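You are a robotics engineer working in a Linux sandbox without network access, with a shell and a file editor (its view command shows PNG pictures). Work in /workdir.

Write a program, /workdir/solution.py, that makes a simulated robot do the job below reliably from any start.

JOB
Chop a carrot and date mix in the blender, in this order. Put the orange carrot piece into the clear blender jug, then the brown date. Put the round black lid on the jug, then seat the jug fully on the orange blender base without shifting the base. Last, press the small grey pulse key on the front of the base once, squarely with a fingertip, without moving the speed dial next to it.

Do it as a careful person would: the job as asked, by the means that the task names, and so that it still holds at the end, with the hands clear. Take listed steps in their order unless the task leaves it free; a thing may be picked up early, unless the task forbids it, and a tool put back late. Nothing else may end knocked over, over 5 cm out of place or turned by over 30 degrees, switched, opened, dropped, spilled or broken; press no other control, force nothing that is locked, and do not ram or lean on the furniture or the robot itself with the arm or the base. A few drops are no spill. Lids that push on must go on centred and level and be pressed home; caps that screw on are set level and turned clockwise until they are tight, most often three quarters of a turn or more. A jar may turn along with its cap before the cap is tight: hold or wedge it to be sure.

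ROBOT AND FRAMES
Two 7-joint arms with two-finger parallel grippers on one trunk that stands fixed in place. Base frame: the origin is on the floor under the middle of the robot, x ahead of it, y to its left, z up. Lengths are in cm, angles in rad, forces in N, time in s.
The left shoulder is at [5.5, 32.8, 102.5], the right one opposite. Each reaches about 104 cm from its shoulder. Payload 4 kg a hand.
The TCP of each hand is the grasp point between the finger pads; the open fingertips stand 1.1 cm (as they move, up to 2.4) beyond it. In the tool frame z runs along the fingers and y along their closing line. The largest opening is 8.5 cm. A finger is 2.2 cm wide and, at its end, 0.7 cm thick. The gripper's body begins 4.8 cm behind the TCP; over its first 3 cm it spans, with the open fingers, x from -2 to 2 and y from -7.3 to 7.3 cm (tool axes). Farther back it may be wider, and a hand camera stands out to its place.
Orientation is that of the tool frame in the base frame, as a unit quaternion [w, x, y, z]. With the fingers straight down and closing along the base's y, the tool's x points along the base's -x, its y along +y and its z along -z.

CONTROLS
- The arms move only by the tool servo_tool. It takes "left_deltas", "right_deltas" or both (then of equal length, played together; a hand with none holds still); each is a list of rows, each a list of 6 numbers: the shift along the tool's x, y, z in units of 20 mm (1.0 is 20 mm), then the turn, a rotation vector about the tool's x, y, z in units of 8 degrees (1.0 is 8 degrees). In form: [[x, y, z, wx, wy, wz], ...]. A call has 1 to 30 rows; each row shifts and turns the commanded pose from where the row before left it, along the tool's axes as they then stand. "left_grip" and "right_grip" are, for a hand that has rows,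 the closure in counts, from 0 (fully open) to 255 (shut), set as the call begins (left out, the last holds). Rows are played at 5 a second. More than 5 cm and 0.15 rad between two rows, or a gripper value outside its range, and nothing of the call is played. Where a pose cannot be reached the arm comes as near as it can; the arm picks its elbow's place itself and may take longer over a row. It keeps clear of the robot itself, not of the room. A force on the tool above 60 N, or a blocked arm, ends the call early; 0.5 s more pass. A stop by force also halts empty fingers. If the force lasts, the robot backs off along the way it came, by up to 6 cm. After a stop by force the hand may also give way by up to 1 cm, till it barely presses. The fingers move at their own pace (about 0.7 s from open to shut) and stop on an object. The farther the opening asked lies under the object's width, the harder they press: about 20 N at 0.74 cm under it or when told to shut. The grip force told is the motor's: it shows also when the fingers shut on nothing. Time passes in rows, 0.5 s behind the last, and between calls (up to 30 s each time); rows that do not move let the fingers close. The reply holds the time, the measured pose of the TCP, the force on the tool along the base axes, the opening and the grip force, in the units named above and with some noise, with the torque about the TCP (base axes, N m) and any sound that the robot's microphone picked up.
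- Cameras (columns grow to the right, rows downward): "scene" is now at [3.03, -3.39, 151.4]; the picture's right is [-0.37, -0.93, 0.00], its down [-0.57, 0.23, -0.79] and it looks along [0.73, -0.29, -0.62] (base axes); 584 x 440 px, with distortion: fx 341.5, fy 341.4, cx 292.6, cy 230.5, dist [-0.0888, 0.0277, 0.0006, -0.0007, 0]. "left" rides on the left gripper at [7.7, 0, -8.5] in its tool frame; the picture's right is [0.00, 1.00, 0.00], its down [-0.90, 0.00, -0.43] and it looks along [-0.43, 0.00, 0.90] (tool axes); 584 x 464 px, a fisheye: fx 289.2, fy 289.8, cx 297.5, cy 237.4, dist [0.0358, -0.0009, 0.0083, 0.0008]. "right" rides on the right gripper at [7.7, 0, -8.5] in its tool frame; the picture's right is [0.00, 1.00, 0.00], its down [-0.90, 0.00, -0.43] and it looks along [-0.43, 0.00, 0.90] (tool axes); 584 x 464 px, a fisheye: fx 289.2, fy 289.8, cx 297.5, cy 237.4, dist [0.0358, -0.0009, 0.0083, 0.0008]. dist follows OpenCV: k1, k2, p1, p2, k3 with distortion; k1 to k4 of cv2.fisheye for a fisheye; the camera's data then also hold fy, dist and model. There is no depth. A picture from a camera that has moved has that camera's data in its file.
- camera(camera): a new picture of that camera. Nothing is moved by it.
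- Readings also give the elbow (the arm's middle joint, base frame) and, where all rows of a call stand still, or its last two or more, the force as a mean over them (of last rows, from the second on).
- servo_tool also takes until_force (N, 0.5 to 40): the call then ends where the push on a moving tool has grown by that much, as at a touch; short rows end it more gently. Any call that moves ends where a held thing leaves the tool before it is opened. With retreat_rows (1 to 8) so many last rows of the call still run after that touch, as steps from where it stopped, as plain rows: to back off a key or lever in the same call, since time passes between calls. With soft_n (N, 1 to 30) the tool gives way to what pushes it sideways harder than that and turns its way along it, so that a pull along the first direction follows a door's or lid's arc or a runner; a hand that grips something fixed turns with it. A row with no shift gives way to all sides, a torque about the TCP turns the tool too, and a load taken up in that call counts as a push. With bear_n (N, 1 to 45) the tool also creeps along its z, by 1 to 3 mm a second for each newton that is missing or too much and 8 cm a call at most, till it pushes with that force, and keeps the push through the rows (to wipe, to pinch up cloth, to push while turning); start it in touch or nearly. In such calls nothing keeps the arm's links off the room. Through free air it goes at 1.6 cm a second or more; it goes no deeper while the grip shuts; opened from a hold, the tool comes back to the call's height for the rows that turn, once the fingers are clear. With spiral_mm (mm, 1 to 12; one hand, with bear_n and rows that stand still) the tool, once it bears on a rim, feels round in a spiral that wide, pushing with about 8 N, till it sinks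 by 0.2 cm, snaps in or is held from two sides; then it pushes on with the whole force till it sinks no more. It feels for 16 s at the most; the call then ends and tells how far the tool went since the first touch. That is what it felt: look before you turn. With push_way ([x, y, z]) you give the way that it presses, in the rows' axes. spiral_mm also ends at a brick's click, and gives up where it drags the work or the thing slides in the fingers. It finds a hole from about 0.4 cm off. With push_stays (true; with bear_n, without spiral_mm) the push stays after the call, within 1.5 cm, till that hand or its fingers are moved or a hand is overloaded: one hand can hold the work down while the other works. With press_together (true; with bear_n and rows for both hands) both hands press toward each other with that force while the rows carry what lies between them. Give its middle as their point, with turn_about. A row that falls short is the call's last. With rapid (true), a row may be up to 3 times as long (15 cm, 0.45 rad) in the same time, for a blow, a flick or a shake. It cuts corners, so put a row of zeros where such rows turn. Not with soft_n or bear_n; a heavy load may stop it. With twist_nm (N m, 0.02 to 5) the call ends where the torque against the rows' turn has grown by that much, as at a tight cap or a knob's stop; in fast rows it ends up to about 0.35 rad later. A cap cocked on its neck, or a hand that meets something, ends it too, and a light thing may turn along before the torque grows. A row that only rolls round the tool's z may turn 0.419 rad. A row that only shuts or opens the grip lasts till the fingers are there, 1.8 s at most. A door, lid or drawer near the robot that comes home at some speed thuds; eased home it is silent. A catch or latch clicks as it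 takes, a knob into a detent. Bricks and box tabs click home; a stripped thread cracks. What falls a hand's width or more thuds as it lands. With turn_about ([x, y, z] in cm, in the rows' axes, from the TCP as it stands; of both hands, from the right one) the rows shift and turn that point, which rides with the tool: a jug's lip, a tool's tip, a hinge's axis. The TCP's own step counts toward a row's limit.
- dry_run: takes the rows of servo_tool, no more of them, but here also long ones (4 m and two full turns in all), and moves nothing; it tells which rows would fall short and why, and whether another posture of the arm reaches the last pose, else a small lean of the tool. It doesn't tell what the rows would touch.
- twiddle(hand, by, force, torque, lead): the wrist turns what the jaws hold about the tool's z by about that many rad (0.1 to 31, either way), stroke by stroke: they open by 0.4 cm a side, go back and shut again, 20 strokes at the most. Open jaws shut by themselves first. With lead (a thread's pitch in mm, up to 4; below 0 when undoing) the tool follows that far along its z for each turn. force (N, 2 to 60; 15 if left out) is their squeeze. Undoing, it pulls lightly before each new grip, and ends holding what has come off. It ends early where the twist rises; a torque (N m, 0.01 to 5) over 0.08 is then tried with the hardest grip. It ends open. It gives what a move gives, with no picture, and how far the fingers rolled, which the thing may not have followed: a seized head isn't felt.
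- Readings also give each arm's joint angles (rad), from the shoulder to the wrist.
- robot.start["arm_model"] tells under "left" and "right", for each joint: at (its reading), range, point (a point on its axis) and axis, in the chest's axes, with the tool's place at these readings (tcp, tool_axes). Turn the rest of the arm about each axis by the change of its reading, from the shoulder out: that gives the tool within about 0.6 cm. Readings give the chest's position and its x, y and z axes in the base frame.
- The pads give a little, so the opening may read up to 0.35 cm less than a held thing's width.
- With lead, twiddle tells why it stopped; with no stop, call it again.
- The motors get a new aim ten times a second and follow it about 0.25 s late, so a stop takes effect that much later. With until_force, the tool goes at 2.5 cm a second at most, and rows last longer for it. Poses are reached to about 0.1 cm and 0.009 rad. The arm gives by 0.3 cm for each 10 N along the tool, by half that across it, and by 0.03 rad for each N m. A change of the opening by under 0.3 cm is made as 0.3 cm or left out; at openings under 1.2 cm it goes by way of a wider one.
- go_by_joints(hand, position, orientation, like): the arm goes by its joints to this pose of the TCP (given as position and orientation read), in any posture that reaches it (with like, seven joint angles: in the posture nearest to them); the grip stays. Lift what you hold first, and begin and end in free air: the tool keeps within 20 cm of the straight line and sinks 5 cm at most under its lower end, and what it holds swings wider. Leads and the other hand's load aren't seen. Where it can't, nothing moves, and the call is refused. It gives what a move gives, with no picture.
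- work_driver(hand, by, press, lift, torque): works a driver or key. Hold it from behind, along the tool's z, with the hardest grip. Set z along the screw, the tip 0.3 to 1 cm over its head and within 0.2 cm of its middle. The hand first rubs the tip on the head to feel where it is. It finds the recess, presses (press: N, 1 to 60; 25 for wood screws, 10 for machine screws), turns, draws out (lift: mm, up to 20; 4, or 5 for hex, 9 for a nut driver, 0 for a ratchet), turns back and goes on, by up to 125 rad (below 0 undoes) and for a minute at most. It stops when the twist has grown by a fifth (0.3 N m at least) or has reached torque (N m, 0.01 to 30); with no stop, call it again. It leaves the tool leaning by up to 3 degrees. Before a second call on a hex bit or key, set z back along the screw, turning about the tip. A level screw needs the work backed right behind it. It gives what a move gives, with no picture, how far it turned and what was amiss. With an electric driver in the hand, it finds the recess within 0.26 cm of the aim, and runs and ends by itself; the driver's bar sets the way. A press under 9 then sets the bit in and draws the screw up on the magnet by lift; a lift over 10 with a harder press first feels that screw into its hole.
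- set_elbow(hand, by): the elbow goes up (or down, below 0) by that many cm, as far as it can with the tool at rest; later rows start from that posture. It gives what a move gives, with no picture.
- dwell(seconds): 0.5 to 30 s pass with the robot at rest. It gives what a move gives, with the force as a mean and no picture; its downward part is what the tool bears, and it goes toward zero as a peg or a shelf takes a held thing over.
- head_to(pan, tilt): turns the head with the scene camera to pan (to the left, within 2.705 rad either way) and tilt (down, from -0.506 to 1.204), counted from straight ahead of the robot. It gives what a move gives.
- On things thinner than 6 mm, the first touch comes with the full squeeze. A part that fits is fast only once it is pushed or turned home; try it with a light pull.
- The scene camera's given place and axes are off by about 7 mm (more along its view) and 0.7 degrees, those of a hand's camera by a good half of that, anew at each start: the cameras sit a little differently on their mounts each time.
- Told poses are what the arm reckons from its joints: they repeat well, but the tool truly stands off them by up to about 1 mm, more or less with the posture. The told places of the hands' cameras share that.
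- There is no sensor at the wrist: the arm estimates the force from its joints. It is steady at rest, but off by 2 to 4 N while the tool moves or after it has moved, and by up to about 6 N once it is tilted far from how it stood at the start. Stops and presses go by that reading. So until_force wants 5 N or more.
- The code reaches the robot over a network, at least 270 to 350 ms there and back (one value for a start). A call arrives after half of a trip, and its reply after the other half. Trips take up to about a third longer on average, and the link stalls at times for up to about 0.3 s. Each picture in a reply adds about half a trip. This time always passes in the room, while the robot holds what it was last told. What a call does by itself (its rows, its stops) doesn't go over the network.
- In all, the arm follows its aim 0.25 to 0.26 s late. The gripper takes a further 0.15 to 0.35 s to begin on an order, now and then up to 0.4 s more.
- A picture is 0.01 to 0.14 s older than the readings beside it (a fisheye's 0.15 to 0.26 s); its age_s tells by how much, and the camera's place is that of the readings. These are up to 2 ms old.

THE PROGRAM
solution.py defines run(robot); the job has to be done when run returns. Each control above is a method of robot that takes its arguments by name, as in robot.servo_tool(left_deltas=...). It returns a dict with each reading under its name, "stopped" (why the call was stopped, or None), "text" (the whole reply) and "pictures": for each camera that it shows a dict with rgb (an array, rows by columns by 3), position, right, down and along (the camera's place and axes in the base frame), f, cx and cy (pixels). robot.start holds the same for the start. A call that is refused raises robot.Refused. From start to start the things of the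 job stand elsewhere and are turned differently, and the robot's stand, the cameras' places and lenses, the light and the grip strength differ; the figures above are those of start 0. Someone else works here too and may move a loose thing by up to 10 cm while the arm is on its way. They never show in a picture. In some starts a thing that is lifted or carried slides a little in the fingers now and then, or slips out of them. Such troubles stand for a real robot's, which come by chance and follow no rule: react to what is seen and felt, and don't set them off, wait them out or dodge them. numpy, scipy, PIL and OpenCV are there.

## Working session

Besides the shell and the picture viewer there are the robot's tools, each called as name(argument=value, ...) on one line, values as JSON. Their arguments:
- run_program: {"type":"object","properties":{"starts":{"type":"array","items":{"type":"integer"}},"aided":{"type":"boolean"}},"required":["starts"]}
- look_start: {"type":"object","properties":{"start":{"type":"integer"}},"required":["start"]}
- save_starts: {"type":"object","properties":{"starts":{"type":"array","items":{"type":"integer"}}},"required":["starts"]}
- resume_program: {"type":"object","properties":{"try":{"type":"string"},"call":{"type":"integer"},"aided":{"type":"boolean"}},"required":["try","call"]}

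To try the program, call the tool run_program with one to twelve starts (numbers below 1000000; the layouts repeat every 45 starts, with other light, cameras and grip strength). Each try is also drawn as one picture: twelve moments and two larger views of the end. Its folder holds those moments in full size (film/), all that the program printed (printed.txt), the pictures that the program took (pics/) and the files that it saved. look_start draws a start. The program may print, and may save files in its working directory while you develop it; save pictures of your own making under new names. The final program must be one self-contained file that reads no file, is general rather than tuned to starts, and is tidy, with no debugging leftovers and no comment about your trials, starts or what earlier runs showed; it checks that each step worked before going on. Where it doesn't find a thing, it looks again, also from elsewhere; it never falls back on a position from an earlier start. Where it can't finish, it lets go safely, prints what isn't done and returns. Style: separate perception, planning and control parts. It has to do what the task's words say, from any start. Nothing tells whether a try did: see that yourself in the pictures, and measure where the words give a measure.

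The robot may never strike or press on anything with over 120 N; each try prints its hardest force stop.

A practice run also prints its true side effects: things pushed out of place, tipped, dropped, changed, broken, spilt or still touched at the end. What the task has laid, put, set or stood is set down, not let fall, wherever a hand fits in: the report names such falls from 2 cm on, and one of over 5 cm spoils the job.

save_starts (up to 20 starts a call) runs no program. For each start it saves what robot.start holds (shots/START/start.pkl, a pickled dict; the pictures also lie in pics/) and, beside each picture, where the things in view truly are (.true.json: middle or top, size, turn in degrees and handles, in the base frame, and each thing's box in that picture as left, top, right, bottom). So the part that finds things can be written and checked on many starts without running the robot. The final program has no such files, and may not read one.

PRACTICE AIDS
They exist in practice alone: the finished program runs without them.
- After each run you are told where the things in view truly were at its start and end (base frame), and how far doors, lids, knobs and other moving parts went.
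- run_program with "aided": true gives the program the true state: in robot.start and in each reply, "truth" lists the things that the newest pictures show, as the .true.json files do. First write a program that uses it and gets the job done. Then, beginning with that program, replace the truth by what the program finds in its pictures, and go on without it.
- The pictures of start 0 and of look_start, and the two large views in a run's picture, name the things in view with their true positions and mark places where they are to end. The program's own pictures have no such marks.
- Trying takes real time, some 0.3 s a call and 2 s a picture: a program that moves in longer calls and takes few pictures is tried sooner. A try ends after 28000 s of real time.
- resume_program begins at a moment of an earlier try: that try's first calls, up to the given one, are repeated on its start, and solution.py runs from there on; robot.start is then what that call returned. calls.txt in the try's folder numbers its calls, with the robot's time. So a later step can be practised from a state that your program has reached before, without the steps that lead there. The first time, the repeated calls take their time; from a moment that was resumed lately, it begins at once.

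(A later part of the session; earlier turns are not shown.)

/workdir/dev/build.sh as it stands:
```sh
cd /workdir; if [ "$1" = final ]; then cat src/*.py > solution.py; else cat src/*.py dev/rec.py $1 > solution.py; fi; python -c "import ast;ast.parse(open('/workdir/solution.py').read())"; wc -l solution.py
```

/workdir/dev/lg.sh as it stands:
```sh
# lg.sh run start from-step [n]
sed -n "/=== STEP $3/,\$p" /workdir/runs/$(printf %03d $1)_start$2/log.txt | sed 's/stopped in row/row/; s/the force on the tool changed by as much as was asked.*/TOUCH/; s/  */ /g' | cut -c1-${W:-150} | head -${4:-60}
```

```bash
cd /workdir && sh dev/build.sh final; for k in 137 88 26 106 1055 6; do echo == $k; sed -n "/INJECT drop date/,/=== STEP put_lid/p" runs/033_start$k/log.txt | awk '/ plan /{match($0,/\([0-9.]+\)/); c=substr($0,RSTART,RLENGTH); match($0,/yaw -?[0-9]+ pitch [0-9]+/); p=c" "substr($0,RSTART,RLENGTH)} /see .* date/{s=$0} /force=8/{f=$0} /_grip=255/{print p, s; print "     ",f; print "     ",$0}' | sed 's/  */ /g; s/servo [0-9]* _grip=255//' | tail -n +4| cut -c1-120; done; sed -n "/INJECT seat/,\$p" runs/033_start137/log.txt | sed 's/stopped in row/row/; s/the force on the tool changed by as much as was asked.*/TOUCH/; s/  */ /g' | cut -c1-170 | grep -v JOINTS | head -75
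```

```text
2147 solution.py
== 137
(0.18) yaw -7 pitch 78 130 see 11 l date s0.82 n24 err [ 0.01 -0.28 0.5 ] 4deg
 135 L servo 17 force=8.0 [-17.5 61.6 2.7] F [0.2 0.1 2. ] w 4.56
 138 L  [-17.5 61.5 3.1] F [-3.3 -1.8 11.2] w 0.0
(0.43) yaw 12 pitch 78 148 see 12 l date s0.84 n24 err [-0.09 -0.18 0.5 ] -5deg
 153 L servo 18 force=8.0 [-17.3 61.6 2.7] F [0. 0.9 0.5] w 4.56
 156 L  [-17.3 61.5 3.1] F [-1. -2. 8.4] w 0.0
(0.43) yaw 42 pitch 78 174 see 14 l date s0.82 n24 err [ 0.01 -0.28 0.5 ] -4deg
 179 L servo 20 force=8.0 [-16.9 61.7 2.7] F [-0.4 0.2 0.6] w 4.6
 182 L  [-16.9 61.7 2.9] F [-0.1 0.2 4.7] w 0.64
== 88
(0.97) yaw 9 pitch 66 148 see 15 l date s0.82 n24 err [0.06 0.03 0.3 ] 0deg
 153 L servo 18 force=8.0 [-2.4 76.9 2.9] F [1.2 2.3 0.3] w 4.6
 156 L  [-2.3 76.8 3.2] F [-1.7 1. 7.5] w 0.0
(0.97) yaw -10 pitch 66 171 see 17 l date s0.83 n24 err [0.06 0.13 0.3 ] 8deg
 177 L servo 19 force=8.0 [-1.2 77.7 2.8] F [-0.3 2.5 3. ] w 4.6
 180 L  [-1. 77.7 3.4] F [-0.2 2. 8. ] w 0.0
(0.97) yaw 9 pitch 66 202 see 19 l date s0.84 n24 err [-0.04 -0.17 0.3 ] 2deg
 207 L servo 18 force=8.0 [-0.3 77.3 2.9] F [0. 2.2 1.1] w 4.6
 210 L  [-0.2 77.3 3.4] F [-1.3 1.8 6.4] w 0.0
(1.49) yaw -9 pitch 64 232 see 21 l date s0.81 n24 err [0.06 0.13 0.3 ] 3deg
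 237 L servo 17 force=8.0 [ 0.3 78.1 2.9] F [-0.5 2. 2.4] w 4.6
 240 L  [ 0.3 78.1 3.4] F [-0.4 1.6 5.4] w 0.0
== 26
(1.88) yaw -24 pitch 53 139 see 11 r date s0.80 n24 err [-0.02 0.68 0.5 ] -2deg
 145 R servo 21 force=8.0 [-9.1 61.6 2.8] F [0.1 0.9 0.6] w 4.59
 148 R  [-9.1 61.7 3. ] F [0.2 1.1 3.5] w 0.0
(2.64) yaw -11 pitch 53 175 see 13 r date s0.80 n24 err [-0.32 0.68 0.5 ] 1deg
 181 R servo 17 force=8.0 [-9.2 60.3 2.8] F [-1. 1.2 0.2] w 4.59
 184 R  [-9.3 60.4 2.9] F [0. 1.2 1.6] w 0.0
== 106
(0.00) yaw -154 pitch 90 132 see 13 r date s0.81 n24 err [-0.07 0.04 0.3 ] 7deg
 137 R servo 17 force=8.0 [-24.3 67.6 2.5] F [-1.3 0. 2.7] w 4.52
 139 R  [-24.3 67.6 2.6] F [-1.2 -0.3 3.3] w 1.16
== 1055
(0.25) yaw -175 pitch 90 151 see 16 r date s0.83 n24 err [0.08 0.04 0.3 ] 11deg
 156 R servo 17 force=8.0 [-19.1 63.6 2.5] F [-1.2 0.6 1.6] w 4.6
 158 R  [-19.1 63.6 2.6] F [-1.4 0.7 1.8] w 1.44
== 6
(0.00) yaw 13 pitch 89 117 see 12 l date s0.86 n24 err [-0.03 -0.08 0.1 ] 2deg
 123 L servo 18 force=8.0 [-17.7 75.7 2.5] F [ 0.6 -2.4 2.7] w 4.56
 126 L  [-17.7 75.7 2.5] F [ 0.6 -2.5 2.8] w 0.95
 323 PRINT INJECT seat off
 323 PRINT [-0.46 0.71 0. ]
 323 PIC 34 left eye [-16.3 -6.5 35.9]
 323 HELD 34 find_hooked_jug s0.67 n80 err [ 0.3 -0.06 -0.01] -0deg tilt 0.0/0
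 326 L servo 7 [-5.1 -4.9 35.2] F [ 2.7 -1.3 -7.1] T [-0.46 -0.43 0.16] w 8.52
 330 L servo 16 force=12.0 [-5.1 -4.9 33.6] F [ 2.9 -2. -2.2] T [-0.14 -0.49 0.13] w 8.52
 332 L servo 5 [-5.1 -4.9 35.4] F [ 3.3 -0.9 -9.1] T [-0.42 -0.66 0.15] w 8.52
 332 PIC 35 left eye [-15.7 -4.9 34.2]
 332 HELD 35 find_hooked_jug s0.73 n83 err [-0.27 -0.13 0.01] -1deg tilt 0.1/1
 334 L servo 3 [-5.3 -5.5 35.1] F [ 2.9 0.3 -8.3] T [-0.36 -0.63 -0.12] w 8.52
 339 L servo 16 force=12.0 [-5.4 -5.4 33.4] F [ 3.2 -2. -0.6] T [-0.07 -0.36 0.1 ] w 8.52
 340 L servo 5 [-5.3 -5.4 35.4] F [ 2.5 0. -3.8] T [-0.01 -0.75 -0.13] w 8.52
 340 PIC 36 left eye [-15.9 -5.4 34.1]
 340 HELD 36 find_hooked_jug none
 340 PRINT Trouble: the jug does not lie right in the hand.
 347 L servo 24 [-24.5 14.7 37.3] F [ 4.3 -1.3 -1.8] T [ 0.03 -0.48 0.22] w 8.52
 347 plan L cost 0.06 (0.00) lead 1 route None yaw -42 pitch -1 [ 0.91 0.78 0.4 2.12 2.41 1.21 -1.44]
 350 L servo 8 [-23.9 14.7 19.2] F [ 1.6 -0.6 -3.3] T [-0.01 -0.67 -0.06] w 8.52
 356 L servo 25 force=13.6 [-23.8 14.8 15.8] F [ 2.1 -0.4 -1. ] T [-0.15 -0.34 0.21] w 8.52
 358 L servo 7 [-24.5 14.7 15.8] F [ 2.7 -0.7 -2.8] w 8.52
 361 L servo 7 _grip=75 [-24.5 14.7 15.8] F [ 2.7 -0.8 -2.9] w 6.04
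 362 L servo 4 [-25.3 15.6 15.7] F [ 4.4 -0.8 -1.7] w 6.04
 365 L servo 7 _grip=210 [-25.4 15.7 15.7] F [ 4. -1.5 -3.5] w 1.48
 367 L servo 5 [-29.4 19.3 15.5] F [ 3.4 -0.8 -2.1] w 1.48
 367 plan L cost 0.74 (0.12) lead None route 3 yaw -17 pitch 39 [ 0.5 0.88 0. 0.69 0.81 1.16 -1.2 ]
 378 plan L cost 0.12 (0.12) lead 1 route None yaw -17 pitch 39 [ 0.5 0.88 0.01 0.69 0.8 1.15 -1.2 ]
 379 L servo 2 [-12.7 3.9 25.2] F [ 1.4 0.1 -2.6] w 1.48
 382 L servo 7 _grip=0 [-12.7 3.9 25.2] F [ 0.4 0.2 -2.5] w 8.52
 382 PIC 37 left eye [-14.1 4.5 35.8]
 382 see 37 l base none
 382 plan L cost 0.77 (0.05) lead 3 route None yaw -17 pitch 41 [ 0.41 0.99 -0.3 0.35 0.99 1.35 2.12]
 388 L servo 11 [-11.9 3.7 28.2] F [-0.1 -1.1 -2.2] w 8.52
 391 L servo 12 [-11. 3.4 28.1] F [ 0.4 -0.5 -1.7] w 8.52
 394 L servo 10 [-10.3 3.2 28.1] F [ 1.2 -1.3 -2.8] w 8.52
 394 PIC 38 left eye [-20.6 6.3 27.8]
 394 see 38 l base s0.62 n130 at [-0.3 0.1 -0.1] yaw 48 tilt 0.0
 399 L servo 7 _grip=255 [-10. 3.2 28. ] F [ 0.5 -0.8 -2.6] w 0.0
 399 plan L cost 0.98 (0.15) lead None route 3 yaw -43 pitch 12 [ 1.13 0.42 0.3 2.32 2.05 1.02 -1.13]
 413 plan L cost 0.27 (0.15) lead 1 route None yaw -43 pitch 12 [ 1.13 0.42 0.3 2.32 2.05 1.02 -1.13]
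 414 L servo 2 [-33.1 23.6 20.4] F [ 2.7 -0.7 -1.6] w 0.0
 414 PIC 39 left eye [-43.7 23.7 21.5]
 414 see 39 l base s0.86 n131 at [ 0.3 -0. -0.2] yaw 48 tilt 0.0
 414 see 39 l jug none
 414 PIC 40 scene eye [-73.4 57.3 66.4]
 414 see 40 s base s0.76 n167 at [ 0.9 -0.3 -0.7] yaw 48 tilt 0.0
 414 see 40 s jug none
 414 plan L cost 0.12 (0.00) lead 1 route None yaw -18 pitch 66 [ 0.71 0.38 0.34 1.08 0.21 1.45 -0.93]
 420 L servo 10 [-30.4 23.9 26.4] F [ 0.8 -0.7 -3.2] w 0.0
 423 L servo 10 [-27.7 24.2 32.3] F [ 0.2 -0.3 -1.1] w 0.0
 426 L servo 7 _grip=0 [-27.7 24.2 32.4] F [ 0.2 -0.3 -1. ] w 8.48
 426 PIC 41 left eye [-24.4 23.3 42.5]
 426 see 41 l base s0.73 n132 err [-0.14 -0.09 0.03] 1deg
 426 PIC 42 scene eye [-73.4 57.3 66.4]
 426 see 42 s base s0.94 n110 err [ 0.62 0.49 -0.46] 1deg
 426 plan L cost 0.07 (0.00) lead 1 route None yaw -48 pitch 66 [ 0.36 -0.02 0.39 1.77 -0.01 0.97 0.03]
 430 L servo 8 [-20.4 42.1 25.6] F [ 1.4 -1.6 -2.1] w 8.48
 430 PIC 43 left eye [-18. 39.7 35.7]
 430 PIC 44 scene eye [-73.4 57.3 66.4]
 430 see 44 s base s0.77 n167 at [ 1. -0.4 -0.7] yaw 48 tilt 0.0
 430 see 44 s jug s0.41 n139 nohandle err [-13.79 -0.98 -17.27] 3deg
 430 plan R cost 0.87 (0.09) lead None route 2 yaw 11 pitch 48 [ 0.55 0.76 0.67 1.03 -1.13 1.16 1.24]
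 442 plan R cost 0.24 (0.09) lead 1 route None yaw 11 pitch 48 [ 0.53 0.75 0.6 1.03 -1.08 1.14 1.22]
 443 R servo 2 [-29.7 1.7 21.5] F [0.1 0.6 0.2] w 8.52
 443 PIC 45 right eye [-29.4 2.1 33. ]
 443 see 45 r base s0.77 n140 err [ 0.06 0.02 -0.07] 0deg
 443 PIC 46 scene eye [-73.4 57.3 66.4]
 443 see 46 s base s0.77 n167 err [ 0.8 0.46 -0.69] 1deg
 443 see 46 s jug none
 443 plan L cost 0.17 (0.12) lead 1 route None yaw -48 pitch 60 [ 0.37 -0. 0.37 1.11 0. 1.51 0. ]
 450 L servo 9 [-20.5 40.6 46.7] F [ 1.3 0.9 -2. ] w 8.48
 450 plan R cost 0.64 (0.09) lead None route 2 yaw 41 pitch 48 [ 1.09 0.72 0.14 1.01 -0.62 0.86 0.84]
 455 plan R cost 0.09 (0.09) lead 1 route None yaw 41 pitch 48 [ 1.07 0.72 0.1 1.01 -0.59 0.85 0.82]
 457 R servo 2 [-25.9 54.4 21.6] F [-0.6 -2. -0.1] w 8.52
 457 PIC 47 right eye [-25.8 54.8 32.9]
 457 PIC 48 scene eye [-73.4 57.3 66.4]
```

```bash
cd /workdir && wc -l src/*.py solution.py && ls runs | tail -20
```

```text
# notes (dev only)
Room frame: origin drive xy, x toward wall, y left. th = room yaw in base frame = jar yaw-135 = drive yaw+90.
robot at (-76..-85, 54..67); th ~0+-7 (most), ~+45 (layouts 2,6,15,27,32,35,36), ~-41 (26,42)
counter z 84.9. carrot (-21.3,67.6) 3x3x5.5 along y; date varies (-26..-2, 55..79) 3.8x1.9x1.8; lid (-19,43)(up to y 53) d16 h5.2 knob z89.1
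jar axis (-19,21) mouth d14 z109.9, handle dir -135deg r10.6 z100.7; drive z101.5 d11.6, base 19.6x19.8 top 102.9
key (-10.5,-4,96.4) face -10.9, travel .4; dial (-11.1,2.2,95.7) face -11.9
juicer (0.9,33.3) 23x27.4 top 120.9; basket (0,58) d14 top 98 spoons 103; bottles (-50.5,-17) d18.4 top128, (-71.5,-6) d25.6 top134
shots/0..44,47,71,90,116 saved (start.pkl + truth)
   310 src/a_head.py
   217 src/b1_view.py
   138 src/b2_shapes.py
   243 src/b3_find.py
   155 src/b4_kitchen.py
   201 src/c1_plan.py
   196 src/c2_errands.py
   232 src/d_control.py
   455 src/e_job.py
  2147 solution.py
  4294 total
031_start33
031_start6
032_start1048
032_start1053
032_start1055
032_start1057
032_start1058
032_start1060
032_start1063
032_start1064
032_start1069
032_start1072
032_start1073
032_start1075
033_start1055
033_start106
033_start137
033_start26
033_start6
033_start88
```

```bash
cd /workdir && cat src/e_job.py
```

```text
# ======================================================================================
# The job: looking for things and closing in on them
# ======================================================================================

class Scout:
    """Moves the head and the hands to see things."""

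    def __init__(self, machine, eyes):
        self.machine, self.eyes, self.kitchen = machine, eyes, machine.kitchen
        self.shunned = []

    def view(self, camera, of_load=False):
        return self.eyes.view(camera, self.machine.picture(camera), self.machine.arms, of_load)

    def look(self, camera, name, anywhere=False):
        """Note where the things in a new picture are, and give the match of the named one."""
        view = self.view(camera)
        return {other: self.kitchen.spot(other, view, anywhere and other == name, other == name)
                for other in self.kitchen.loose}[name]

    def aim_hand(self, spot, pitches, distance=34, gaze=None):
        errand = lookouts(spot, pitches, distance, gaze)
        arm = self.machine.assign([errand], self.machine.free_arms())
        self.machine.travel(arm, errand)
        return arm

    def check_unmoved(self, name, camera, before=None):
        before = before or self.kitchen.things[name]
        self.kitchen.spot(name, self.view(camera))
        if norm(self.kitchen.things[name].p - before.p) > 1.2:
            raise Missed(f"the {name} has been moved")

    def looks(self, spot, finder, pitches=(40, 55, 25), distance=40, first=None):
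        """Yields what a finder makes of looks at a spot from about these pitches, each from another side.

        An arm that is named as the first begins with a look from where it stands."""
        if first and (found := finder(self.view(first.side))):
            yield found
        for pitch, gaze in zip(pitches, self.kitchen.frame.yaw + np.array([-40, -10, -70]) * DEG):
            with suppress(OutOfReach):
                arm = self.aim_hand(spot, (pitch, pitch + 8, pitch - 8), distance, gaze)
                if found := finder(self.view(arm.side)):
                    yield found

    def measure_base(self):
        """The base's pose from a close look at its ring."""
        ring = self.kitchen.things["base"].at(JUG_ON_BASE.p)
        for match in self.looks(ring, partial(self.kitchen.spot, "base"), (45, 35, 55), 25):
            return match.pose
        raise Trouble("the base was not found")

    def sees_in_jug(self, arm, name):
        jug = self.kitchen.things["jug"]
        return any(self.looks(jug.at(3 * UP), partial(find_in_jug, name, jug=jug), (72, 50), 42, first=arm))

    def sees_on_counter(self, arm, name):
        """Whether a piece shows anywhere outside the jug, and still does in a closer look."""
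        if not any(self.look(camera, name, anywhere=True) for camera in ("scene", arm.side)):
            return False
        return any(self.looks(self.kitchen.things[name].p, partial(self.kitchen.spot, name), (80, 55), 28))

    def first_views(self):
        """Sets of views for as long as the room is unknown: from the start, then with a hand raised."""
        start = self.machine.robot.start
        yield [self.eyes.view(camera, picture, self.machine.arms) for camera, picture in start["pictures"].items()]
        gaze = start["head pan, tilt"][0]
        arms = sorted(self.machine.arms, key=lambda arm: abs(wrap(bearing(arm.pose.p) - gaze)))
        for swing, arm in product((0, -35 * DEG, 35 * DEG), arms):
            with suppress(OutOfReach):
                self.machine.approach(arm, first_lookout(arm.chain, arm.pose, gaze, swing))
            self.machine.face(80 * heading(gaze + swing) + COUNTER * UP)
            yield [self.view("scene"), self.view(arm.side)]

    def survey(self):
        """Find the blender's base, and with it the counter and what else shows on it."""
        seen = []
        for views in self.first_views():
            seen += views
            if any([self.kitchen.spot("base", view) for view in views]):
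                sightings = [(name, view, self.kitchen.spot(name, view, wanted=False))
                             for name, view in product(self.kitchen.loose, seen[::-1])]
                self.eyes.align_head([sighting for sighting in sightings if sighting[2]])
                return self.machine.face(self.kitchen.frame.at([-14, 35, 10]))
        raise Trouble("the blender was not found")

    def sightings(self, name, whole=False):
        """Yields whenever the kitchen has a likely place for a thing: its last one, then after ever wider looks."""
        def knows():
            return name in self.kitchen.things and (self.kitchen.handle_seen or not whole)

        if knows():
            yield
        if self.look("scene", name, anywhere=True) and knows():
            yield
        spots = [self.kitchen.frame.at([-14, y, 3]) for y in (65, 35, 90, 5)]
        if name in self.kitchen.things:
            last = self.kitchen.things[name].p
            spots.sort(key=lambda spot: norm(spot - last))
            spots.insert(0, last + (10 if name in ("jug", "base") else 0) * UP)
        for pitches, spot in product(((80, 62), (42, 28)), spots):
            with suppress(OutOfReach):
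                arm = self.aim_hand(spot, pitches)
                if any(self.look(camera, name, spot is not spots[0] or name not in self.kitchen.things) and knows()
                       for camera in (arm.side, "scene")):
                    yield

    def locate(self, name, whole=False):
        for _ in self.sightings(name, whole):
            return self.kitchen.things[name]
        raise Trouble(f"the {name} was not found")

    def sight(self, arm, name, rough=0):
        """A thing's pose as the arm's own camera now shows it.

        Failing that, the head may confirm a pose that was seen from less than the rough distance."""
        if match := self.look(arm.side, name):
            self.kitchen.things[name] = match.pose
        elif not (rough and self.look("scene", name) and self.kitchen.ranges[name] < rough):
            return None
        return self.kitchen.things[name]

    def close_in(self, name, errand_for, arms=None, later=(), whole=False, rough=0):
        """Bring a hand to the beginning of an errand, till a look shows the thing where the errand was planned for.

        Gives the arm and the errand's poses, set right by that look."""
        for _ in islice(self.sightings(name, whole), 3):
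            arm, thing = None, self.kitchen.things[name]
            for _ in range(6):
                errand = errand_for(thing)
                for option, pose in product(errand.options, self.shunned):
                    option.cost += option.poses[0].gap_to(pose, 20) < 6
                arm, joint_cost = (arm, 2.0) if arm else (self.machine.assign([errand, *later], arms), 0.5)
                poses = self.machine.travel(arm, errand, joint_cost)
                seen = self.sight(arm, name, rough)
                if seen is None or (whole and not self.kitchen.handle_seen):
                    self.shunned.append(arm.pose)
                    break
                if seen.gap_to(thing, 4) < 1.2:
                    return arm, [seen @ thing.inverse() @ pose for pose in poses]
                arm, thing = arm if seen.gap_to(thing, 4) < 4 else None, seen
        raise Trouble(f"the {name} was not found")

    def look_again(self, arm, name, poses):
        """Poses set right by a last look from close by."""
        thing = self.kitchen.things[name]
        seen = self.sight(arm, name)
        if seen is None or seen.gap_to(thing, 4) > 1.5:
            raise Missed(f"the {name} is not where it was")
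        return [seen @ thing.inverse() @ pose for pose in poses]


# ======================================================================================
# The job: its steps
# ======================================================================================

def sits_in(pose, seat, play):
    """Whether a thing is level and down in its seat, within that sideways play."""
    offset = pose.p - seat.p
    return norm(offset[:2]) < play and offset[2] < 0.5 and pose.tilt < 3.5 * DEG


class Cook:
    """Does the steps of the job; each one checks its outcome and raises Trouble if it has not worked."""

    def __init__(self, robot):
        self.kitchen = Kitchen()
        self.machine = Machine(robot, self.kitchen)
        self.scout = Scout(self.machine, Eyes(robot.start["pictures"]))
        self.things = self.kitchen.things
        self.lid_home = None
        self.lid_press = 12.0
        self.date_touched = self.key_touched = False

    def attempt(self, step, tries):
        """Do a step, and do it again from a safe state if it fails."""
        for arm in self.machine.arms:
            arm.handicap = 0.0
        for left in reversed(range(tries)):
            try:
                return step()
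            except (Trouble, self.machine.robot.Refused) as trouble:
                print(f"Trouble: {trouble}.")
                self.make_safe(keep_load=left and isinstance(trouble, Missed) and not self.machine.holder("jug"))
                if not left or self.key_touched or self.machine.holder("jug"):
                    raise

    def make_safe(self, keep_load):
        """Take the hands out of tight places, and put back what they hold."""
        for arm, action in product(self.machine.arms, [Arm.back_out] if keep_load else [Arm.back_out, self.put_back]):
            try:
                action(arm)
            except (Trouble, self.machine.robot.Refused) as trouble:
                print(f"Trouble: {trouble}.")

    def put_back(self, arm):
        load = arm.load
        if load is not None:
            self.machine.travel(arm, set_downs(load))
            arm.lower(3.3, (1.7 if load.name == "jug" else 1) * TOUCH)
            self.kitchen.expect(load.name, arm.pose @ load.grip)
            if load.name == "jug":
                self.unhook(arm)
            else:
                arm.let_go(arm.opening + 2, [arm.pose.back(10)])

    def pinch(self, arm, name, poses, widths):
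        """Go down on a thing, shut the fingers on it and lift it."""
        hover, grasp, lifted = poses[:3]
        arm.way_out, opening = [hover], arm.opening
        if arm.move([grasp.back(5), grasp], SLOW, TOUCH):
            if norm(arm.pose.p - grasp.p) > 0.5:
                raise Trouble(f"a finger met something on the way to the {name}")
            arm.move([arm.pose.shifted(0.3 * UP)], SLOW)
        arm.set_opening(0)
        if not widths[0] < arm.opening < widths[1]:
            arm.set_opening(opening)
            self.scout.shunned.append(hover)
            raise Trouble(f"the fingers missed the {name}")
        thing = self.kitchen.take_away(name)
        if name == "lid":
            thing = thing.turned(thing.R[:, 2] * (bearing(grasp.R[:, 0]) - thing.yaw), thing.p)
        grip = arm.pose.inverse() @ thing
        home = Pose.upright(thing.p if thing.p[2] < COUNTER + 5 else self.lid_home.p, thing.yaw)
        arm.load, arm.way_out = Load(name, Pose(grip.p * [1, 0, 1], grip.R), home, arm.opening), [lifted]
        arm.back_out()
        return arm

    def regrip(self, arm, finder):
        """See how the held thing now lies in the hand."""
        view = self.scout.view(arm.side, of_load=True)
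        match = finder(view, arm.pose @ arm.load.grip)
        if match is None or match.pose.tilt > 20 * DEG:
            raise Trouble(f"the {arm.load.name} does not lie right in the hand")
        arm.load.grip = arm.pose.inverse() @ match.pose
        return view

    def pinch_piece(self, name, later=()):
        length, radius, _ = PIECES[name]
        arm, poses = self.scout.close_in(name, partial(piece_grasps, name, self.date_touched), later=later)
        self.date_touched = name == "date"
        return self.pinch(arm, name, poses, (0.4 * radius, 2 * length + 1))

    def take_piece(self, name):
        """Take a piece with an arm that also reaches the jug; failing that, first lay it where both arms reach it."""
        later = [piece_releases(self.scout.locate("jug"))]
        with suppress(OutOfReach):
            return self.pinch_piece(name, later)
        arm = self.pinch_piece(name)
        arm.load.home = Pose(self.kitchen.frame.at([-17, 57, 0]), arm.load.home.R)
        self.put_back(arm)
        return self.pinch_piece(name, later)

    def put_in(self, name):
        """Put the carrot or the date into the jug."""
        arm = self.machine.holder(name) or self.take_piece(name)
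        try:
            _, (hover, low) = self.scout.close_in("jug", piece_releases, [arm], rough=np.inf)
            arm.way_out = [hover]
            if arm.move([low], SLOW, TOUCH):
                raise Missed("the hand met the jug")
            self.scout.check_unmoved("jug", arm.side)
            released = arm.unload()
        except Slipped:
            if norm((arm.pose.p - self.things["jug"].p)[:2]) > 12:
                raise
            released = None
        arm.let_go(arm.opening + 1.5, arm.way_out)
        if not (self.scout.sees_in_jug(arm, name) or (released and not self.scout.sees_on_counter(arm, name))):
            raise Trouble(f"the {name} is not in the jug")
        self.kitchen.take_away(name)

    def take_lid(self):
        jug = self.scout.locate("jug")
        self.lid_home = self.lid_home or self.scout.locate("lid")
        arm, poses = self.scout.close_in("lid", partial(lid_grasps, jug=jug))
        return self.pinch(arm, "lid", poses, (2 * KNOB_RADIUS - 0.8, 2 * KNOB_RADIUS + 0.6))

    def put_lid_on(self):
        arm = self.machine.holder("lid") or self.take_lid()
        _, (_, over, *_) = self.scout.close_in("jug", partial(lid_placings, load=arm.load), [arm], rough=70)
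        seated = Pose.upright(self.things["jug"].at(LID_ON_JUG.p), (over @ arm.load.grip).yaw)
        first, *entry = lid_entry(seated)
        arm.move([over], CAREFUL)
        self.regrip(arm, find_held_lid)
        arm.way_out = [over]
        arm.carry([first], SLOW)
        self.scout.check_unmoved("jug", "scene")
        self.regrip(arm, find_held_lid)
        arm.way_out = [arm.pose, over]
        if arm.carry([first] + entry, 0.7 * SLOW, TOUCH) and (arm.pose @ arm.load.grip).gap_to(seated, 8) > 1.0:
            raise Missed("the lid met the jug's rim")
        if not arm.lower(1.2 + 0.11 * self.lid_press, self.lid_press):
            raise Missed("the lid has not come to bear on the jug")
        self.kitchen.lidded = True
        arm.let_go(FULL_OPENING, [arm.pose.back(8)])
        self.check_lid(arm)

    def check_lid(self, arm):
        jug, lid = self.things["jug"], None
        looks = self.scout.looks(jug.at(LID_ON_JUG.p), partial(find_lid_on_jug, jug=jug), (80, 65, 55), 24, first=arm)
        for lid in (match.pose for match in islice(looks, 2)):
            if sits_in(lid, jug @ LID_ON_JUG, 1.5):
                return
        self.kitchen.lidded = False
        self.kitchen.expect("lid", lid or jug @ LID_ON_JUG)
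        self.lid_press = min(self.lid_press + 12, 36)
        raise Trouble("the lid is not home")

    def present_handle(self):
        """Turn the standing jug till a hand can carry it by its handle."""
        def cost(by):
            return self.machine.best_arm([hooks(jug.turned(UP * by, jug.p), self.things["base"])])[0]

        for _ in range(4):
            jug = self.scout.locate("jug", whole=True)
            costs = {0: cost(0) - 0.7}
            for by in sorted(both_ways(25, 45, 65, 90, 130, 170), key=abs):
                if min(costs.values()) > 1.3 + 0.3 * abs(by):
                    costs[by] = cost(by) + 0.3 * abs(by)
            by = np.clip(min(costs, key=costs.get), -65 * DEG, 65 * DEG)
            if by == 0:
                return
            arm, (halt, pinch, *arc, _) = self.scout.close_in("jug", partial(jug_turnings, by=by), whole=True)
            arm.way_out = [halt]
            if arm.move([pinch.back(5), pinch], SLOW, TOUCH):
                raise Trouble("a finger met the jug")
            arm.set_opening(0)
            try:
                if arm.opening < HANDLE_RADIUS:
                    raise Trouble("the fingers missed the jug's handle")
                arm.move(arc, SLOW)
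            finally:
                arm.let_go(4.0, [arm.pose.back(8)])
            self.kitchen.expect("jug", self.things["jug"].turned(UP * by, self.things["jug"].p))
            self.scout.look(arm.side, "jug")

    def hook_jug(self, base):
        """Pass the fingers through the handle, spread them and lift the jug a little. Gives the arm and its way on."""
        arm, (halt, *poses) = self.scout.close_in("jug", partial(hooks, base=base), whole=True)
        arm.way_out = [halt]
        arm.move(poses[:1], CAREFUL)
        before, inside, deep, loaded, raised, middle, over, *_ = self.scout.look_again(arm, "jug", poses)
        arm.way_out = [before, halt]
        unloaded = [arm.force]
        for way, opening in (([inside.back(4), inside], 7.0), ([deep], FULL_OPENING)):
            if arm.move(way, SLOW, TOUCH):
                raise Trouble("a finger met the jug")
            unloaded.append(arm.force)
            arm.set_opening(opening)
        if not find_hooked_jug(self.scout.view(arm.side), self.things["jug"]):
            arm.set_opening(7.0)
            raise Trouble("the fingers missed the jug's handle")
        home = self.kitchen.take_away("jug")
        arm.load, arm.way_out = Load("jug", loaded.inverse() @ home.shifted(0.35 * home.R[:, 0]), home), []
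        arm.move([loaded, loaded.shifted(2 * UP)], SLOW / 2)
        if (np.mean(unloaded, 0) - arm.force)[2] < JUG_WEIGHT / 3:
            raise Trouble("the jug does not hang on the fingers")
        return arm, [raised, middle, over]

    def unhook(self, arm):
        jug, arm.load = arm.pose @ arm.load.grip, None
        before, inside, deep, _ = (jug @ pose for pose in hook_poses(np.sign(jug.R[:, 1] @ arm.pose.R[:, 2])))
        arm.way_out = [inside, before]
        arm.move([deep], SLOW / 2)
        arm.set_opening(6.0)
        arm.move([inside], SLOW)
        arm.let_go(1.5, [before])

    def seat_jug(self):
        if self.things["jug"].p[2] > COUNTER + 5 and self.jug_is_seated():
            return
        base = self.scout.measure_base()
        self.present_handle()
        arm, (raised, middle, over) = self.hook_jug(base)
        self.regrip(arm, find_hooked_jug)
        self.scout.check_unmoved("base", arm.side, base)
        seat = Pose(base.at(JUG_ON_BASE.p), (over @ arm.load.grip).R)
        arm.move([raised], CAREFUL)
        try:
            arm.move([middle, over], CAREFUL)
            self.lower_jug(arm, seat)
        except Trouble:
            arm.way_out = [arm.pose.at_height(over.p[2]), middle, raised]
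            raise
        self.kitchen.expect("jug", seat)
        self.unhook(arm)
        if not self.jug_is_seated():
            raise Trouble("the jug is not seated")

    def lower_jug(self, arm, seat):
        """Lower the jug into the base's ring; where the ring takes its weight too early, try again away from there."""
        around = [seat.shifted(0.65 * heading(yaw)) for yaw in all_round(60)]
        while around:
            self.regrip(arm, find_hooked_jug)
            arm.carry([seat.shifted(2.5 * UP)], SLOW)
            force, torque = arm.force, arm.torque
            arm.lower(1.9, 1.5 * TOUCH)
            if (arm.force - force)[2] < JUG_WEIGHT / 2:
                for by in (0.8, 0.4, 0.4, 0.4):
                    arm.lower(by, 1.5 * TOUCH)
                    if (arm.force - force)[2] > JUG_WEIGHT * 2 / 3:
                        return
            moment = 100 * (arm.torque - torque) + np.cross(arm.pose.p - seat.p, arm.force - force)
            seat = around.pop(int(np.argmin([spot.p @ np.cross(UP, moment) for spot in around])))
            arm.move([arm.pose.shifted(2 * UP)], SLOW)
        raise Trouble("the jug does not go down into the base")

    def jug_is_seated(self):
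        finder = partial(find_jug_on_base, jug=self.things["jug"], base=self.things["base"])
        for base, jug in islice(self.scout.looks(self.things["jug"].at(10 * UP), finder, (48, 45, 52), 36), 2):
            self.kitchen.expect("jug", jug)
            if sits_in(jug, base @ JUG_ON_BASE, 1.1):
                return True
        return False

    def pulse(self):
        """Press the key: in small steps, since the base slides easily, and only a little past its click."""
        arm, (halt, touch) = self.scout.close_in("base", key_presses)
        inward, clicks = self.things["base"].R[:, 0], self.machine.clicks
        arm.way_out = [halt]
        arm.move([touch.shifted(-2.5 * inward)], SLOW)
        touch, = self.scout.look_again(arm, "base", [touch])
        arm.move([touch.shifted(-1.2 * inward), touch.shifted(-0.45 * inward)], SLOW / 2)
        arm.servo([], still=3)
        free = arm.force
        while not self.key_touched and (arm.pose.p - touch.p) @ inward < 0.9:
            arm.servo([arm.pose.shifted(0.12 * inward)], still=2)
            self.key_touched = self.machine.clicks > clicks or (free - arm.force) @ inward > 1.5 * TOUCH
        if self.machine.clicks == clicks:
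            raise Trouble("the key did not click")
        arm.servo([arm.pose.shifted(0.25 * inward)])
        arm.back_out()

    def stand_back(self):
        arm = self.machine.arms[0]
        with suppress(OutOfReach):
            self.machine.travel(arm, lookouts(self.things["jug"].p, (30, 45, 15), 42))


def run(robot):
    cook = Cook(robot)
    steps = [("find the blender", cook.scout.survey, 1),
             ("put the carrot into the jug", partial(cook.put_in, "carrot"), 5),
             ("put the date into the jug", partial(cook.put_in, "date"), 5),
             ("put the lid on", cook.put_lid_on, 5),
             ("seat the jug on the base", cook.seat_jug, 4),
             ("press the pulse key", cook.pulse, 3),
             ("take the hand away", cook.stand_back, 1)]
    for number, (_, step, tries) in enumerate(steps):
        try:
            cook.attempt(step, tries)
        except (Trouble, robot.Refused):
            print("Not done: " + "; ".join(what for what, _, _ in steps[number:]) + ".")
            return
    print("Done.")
```

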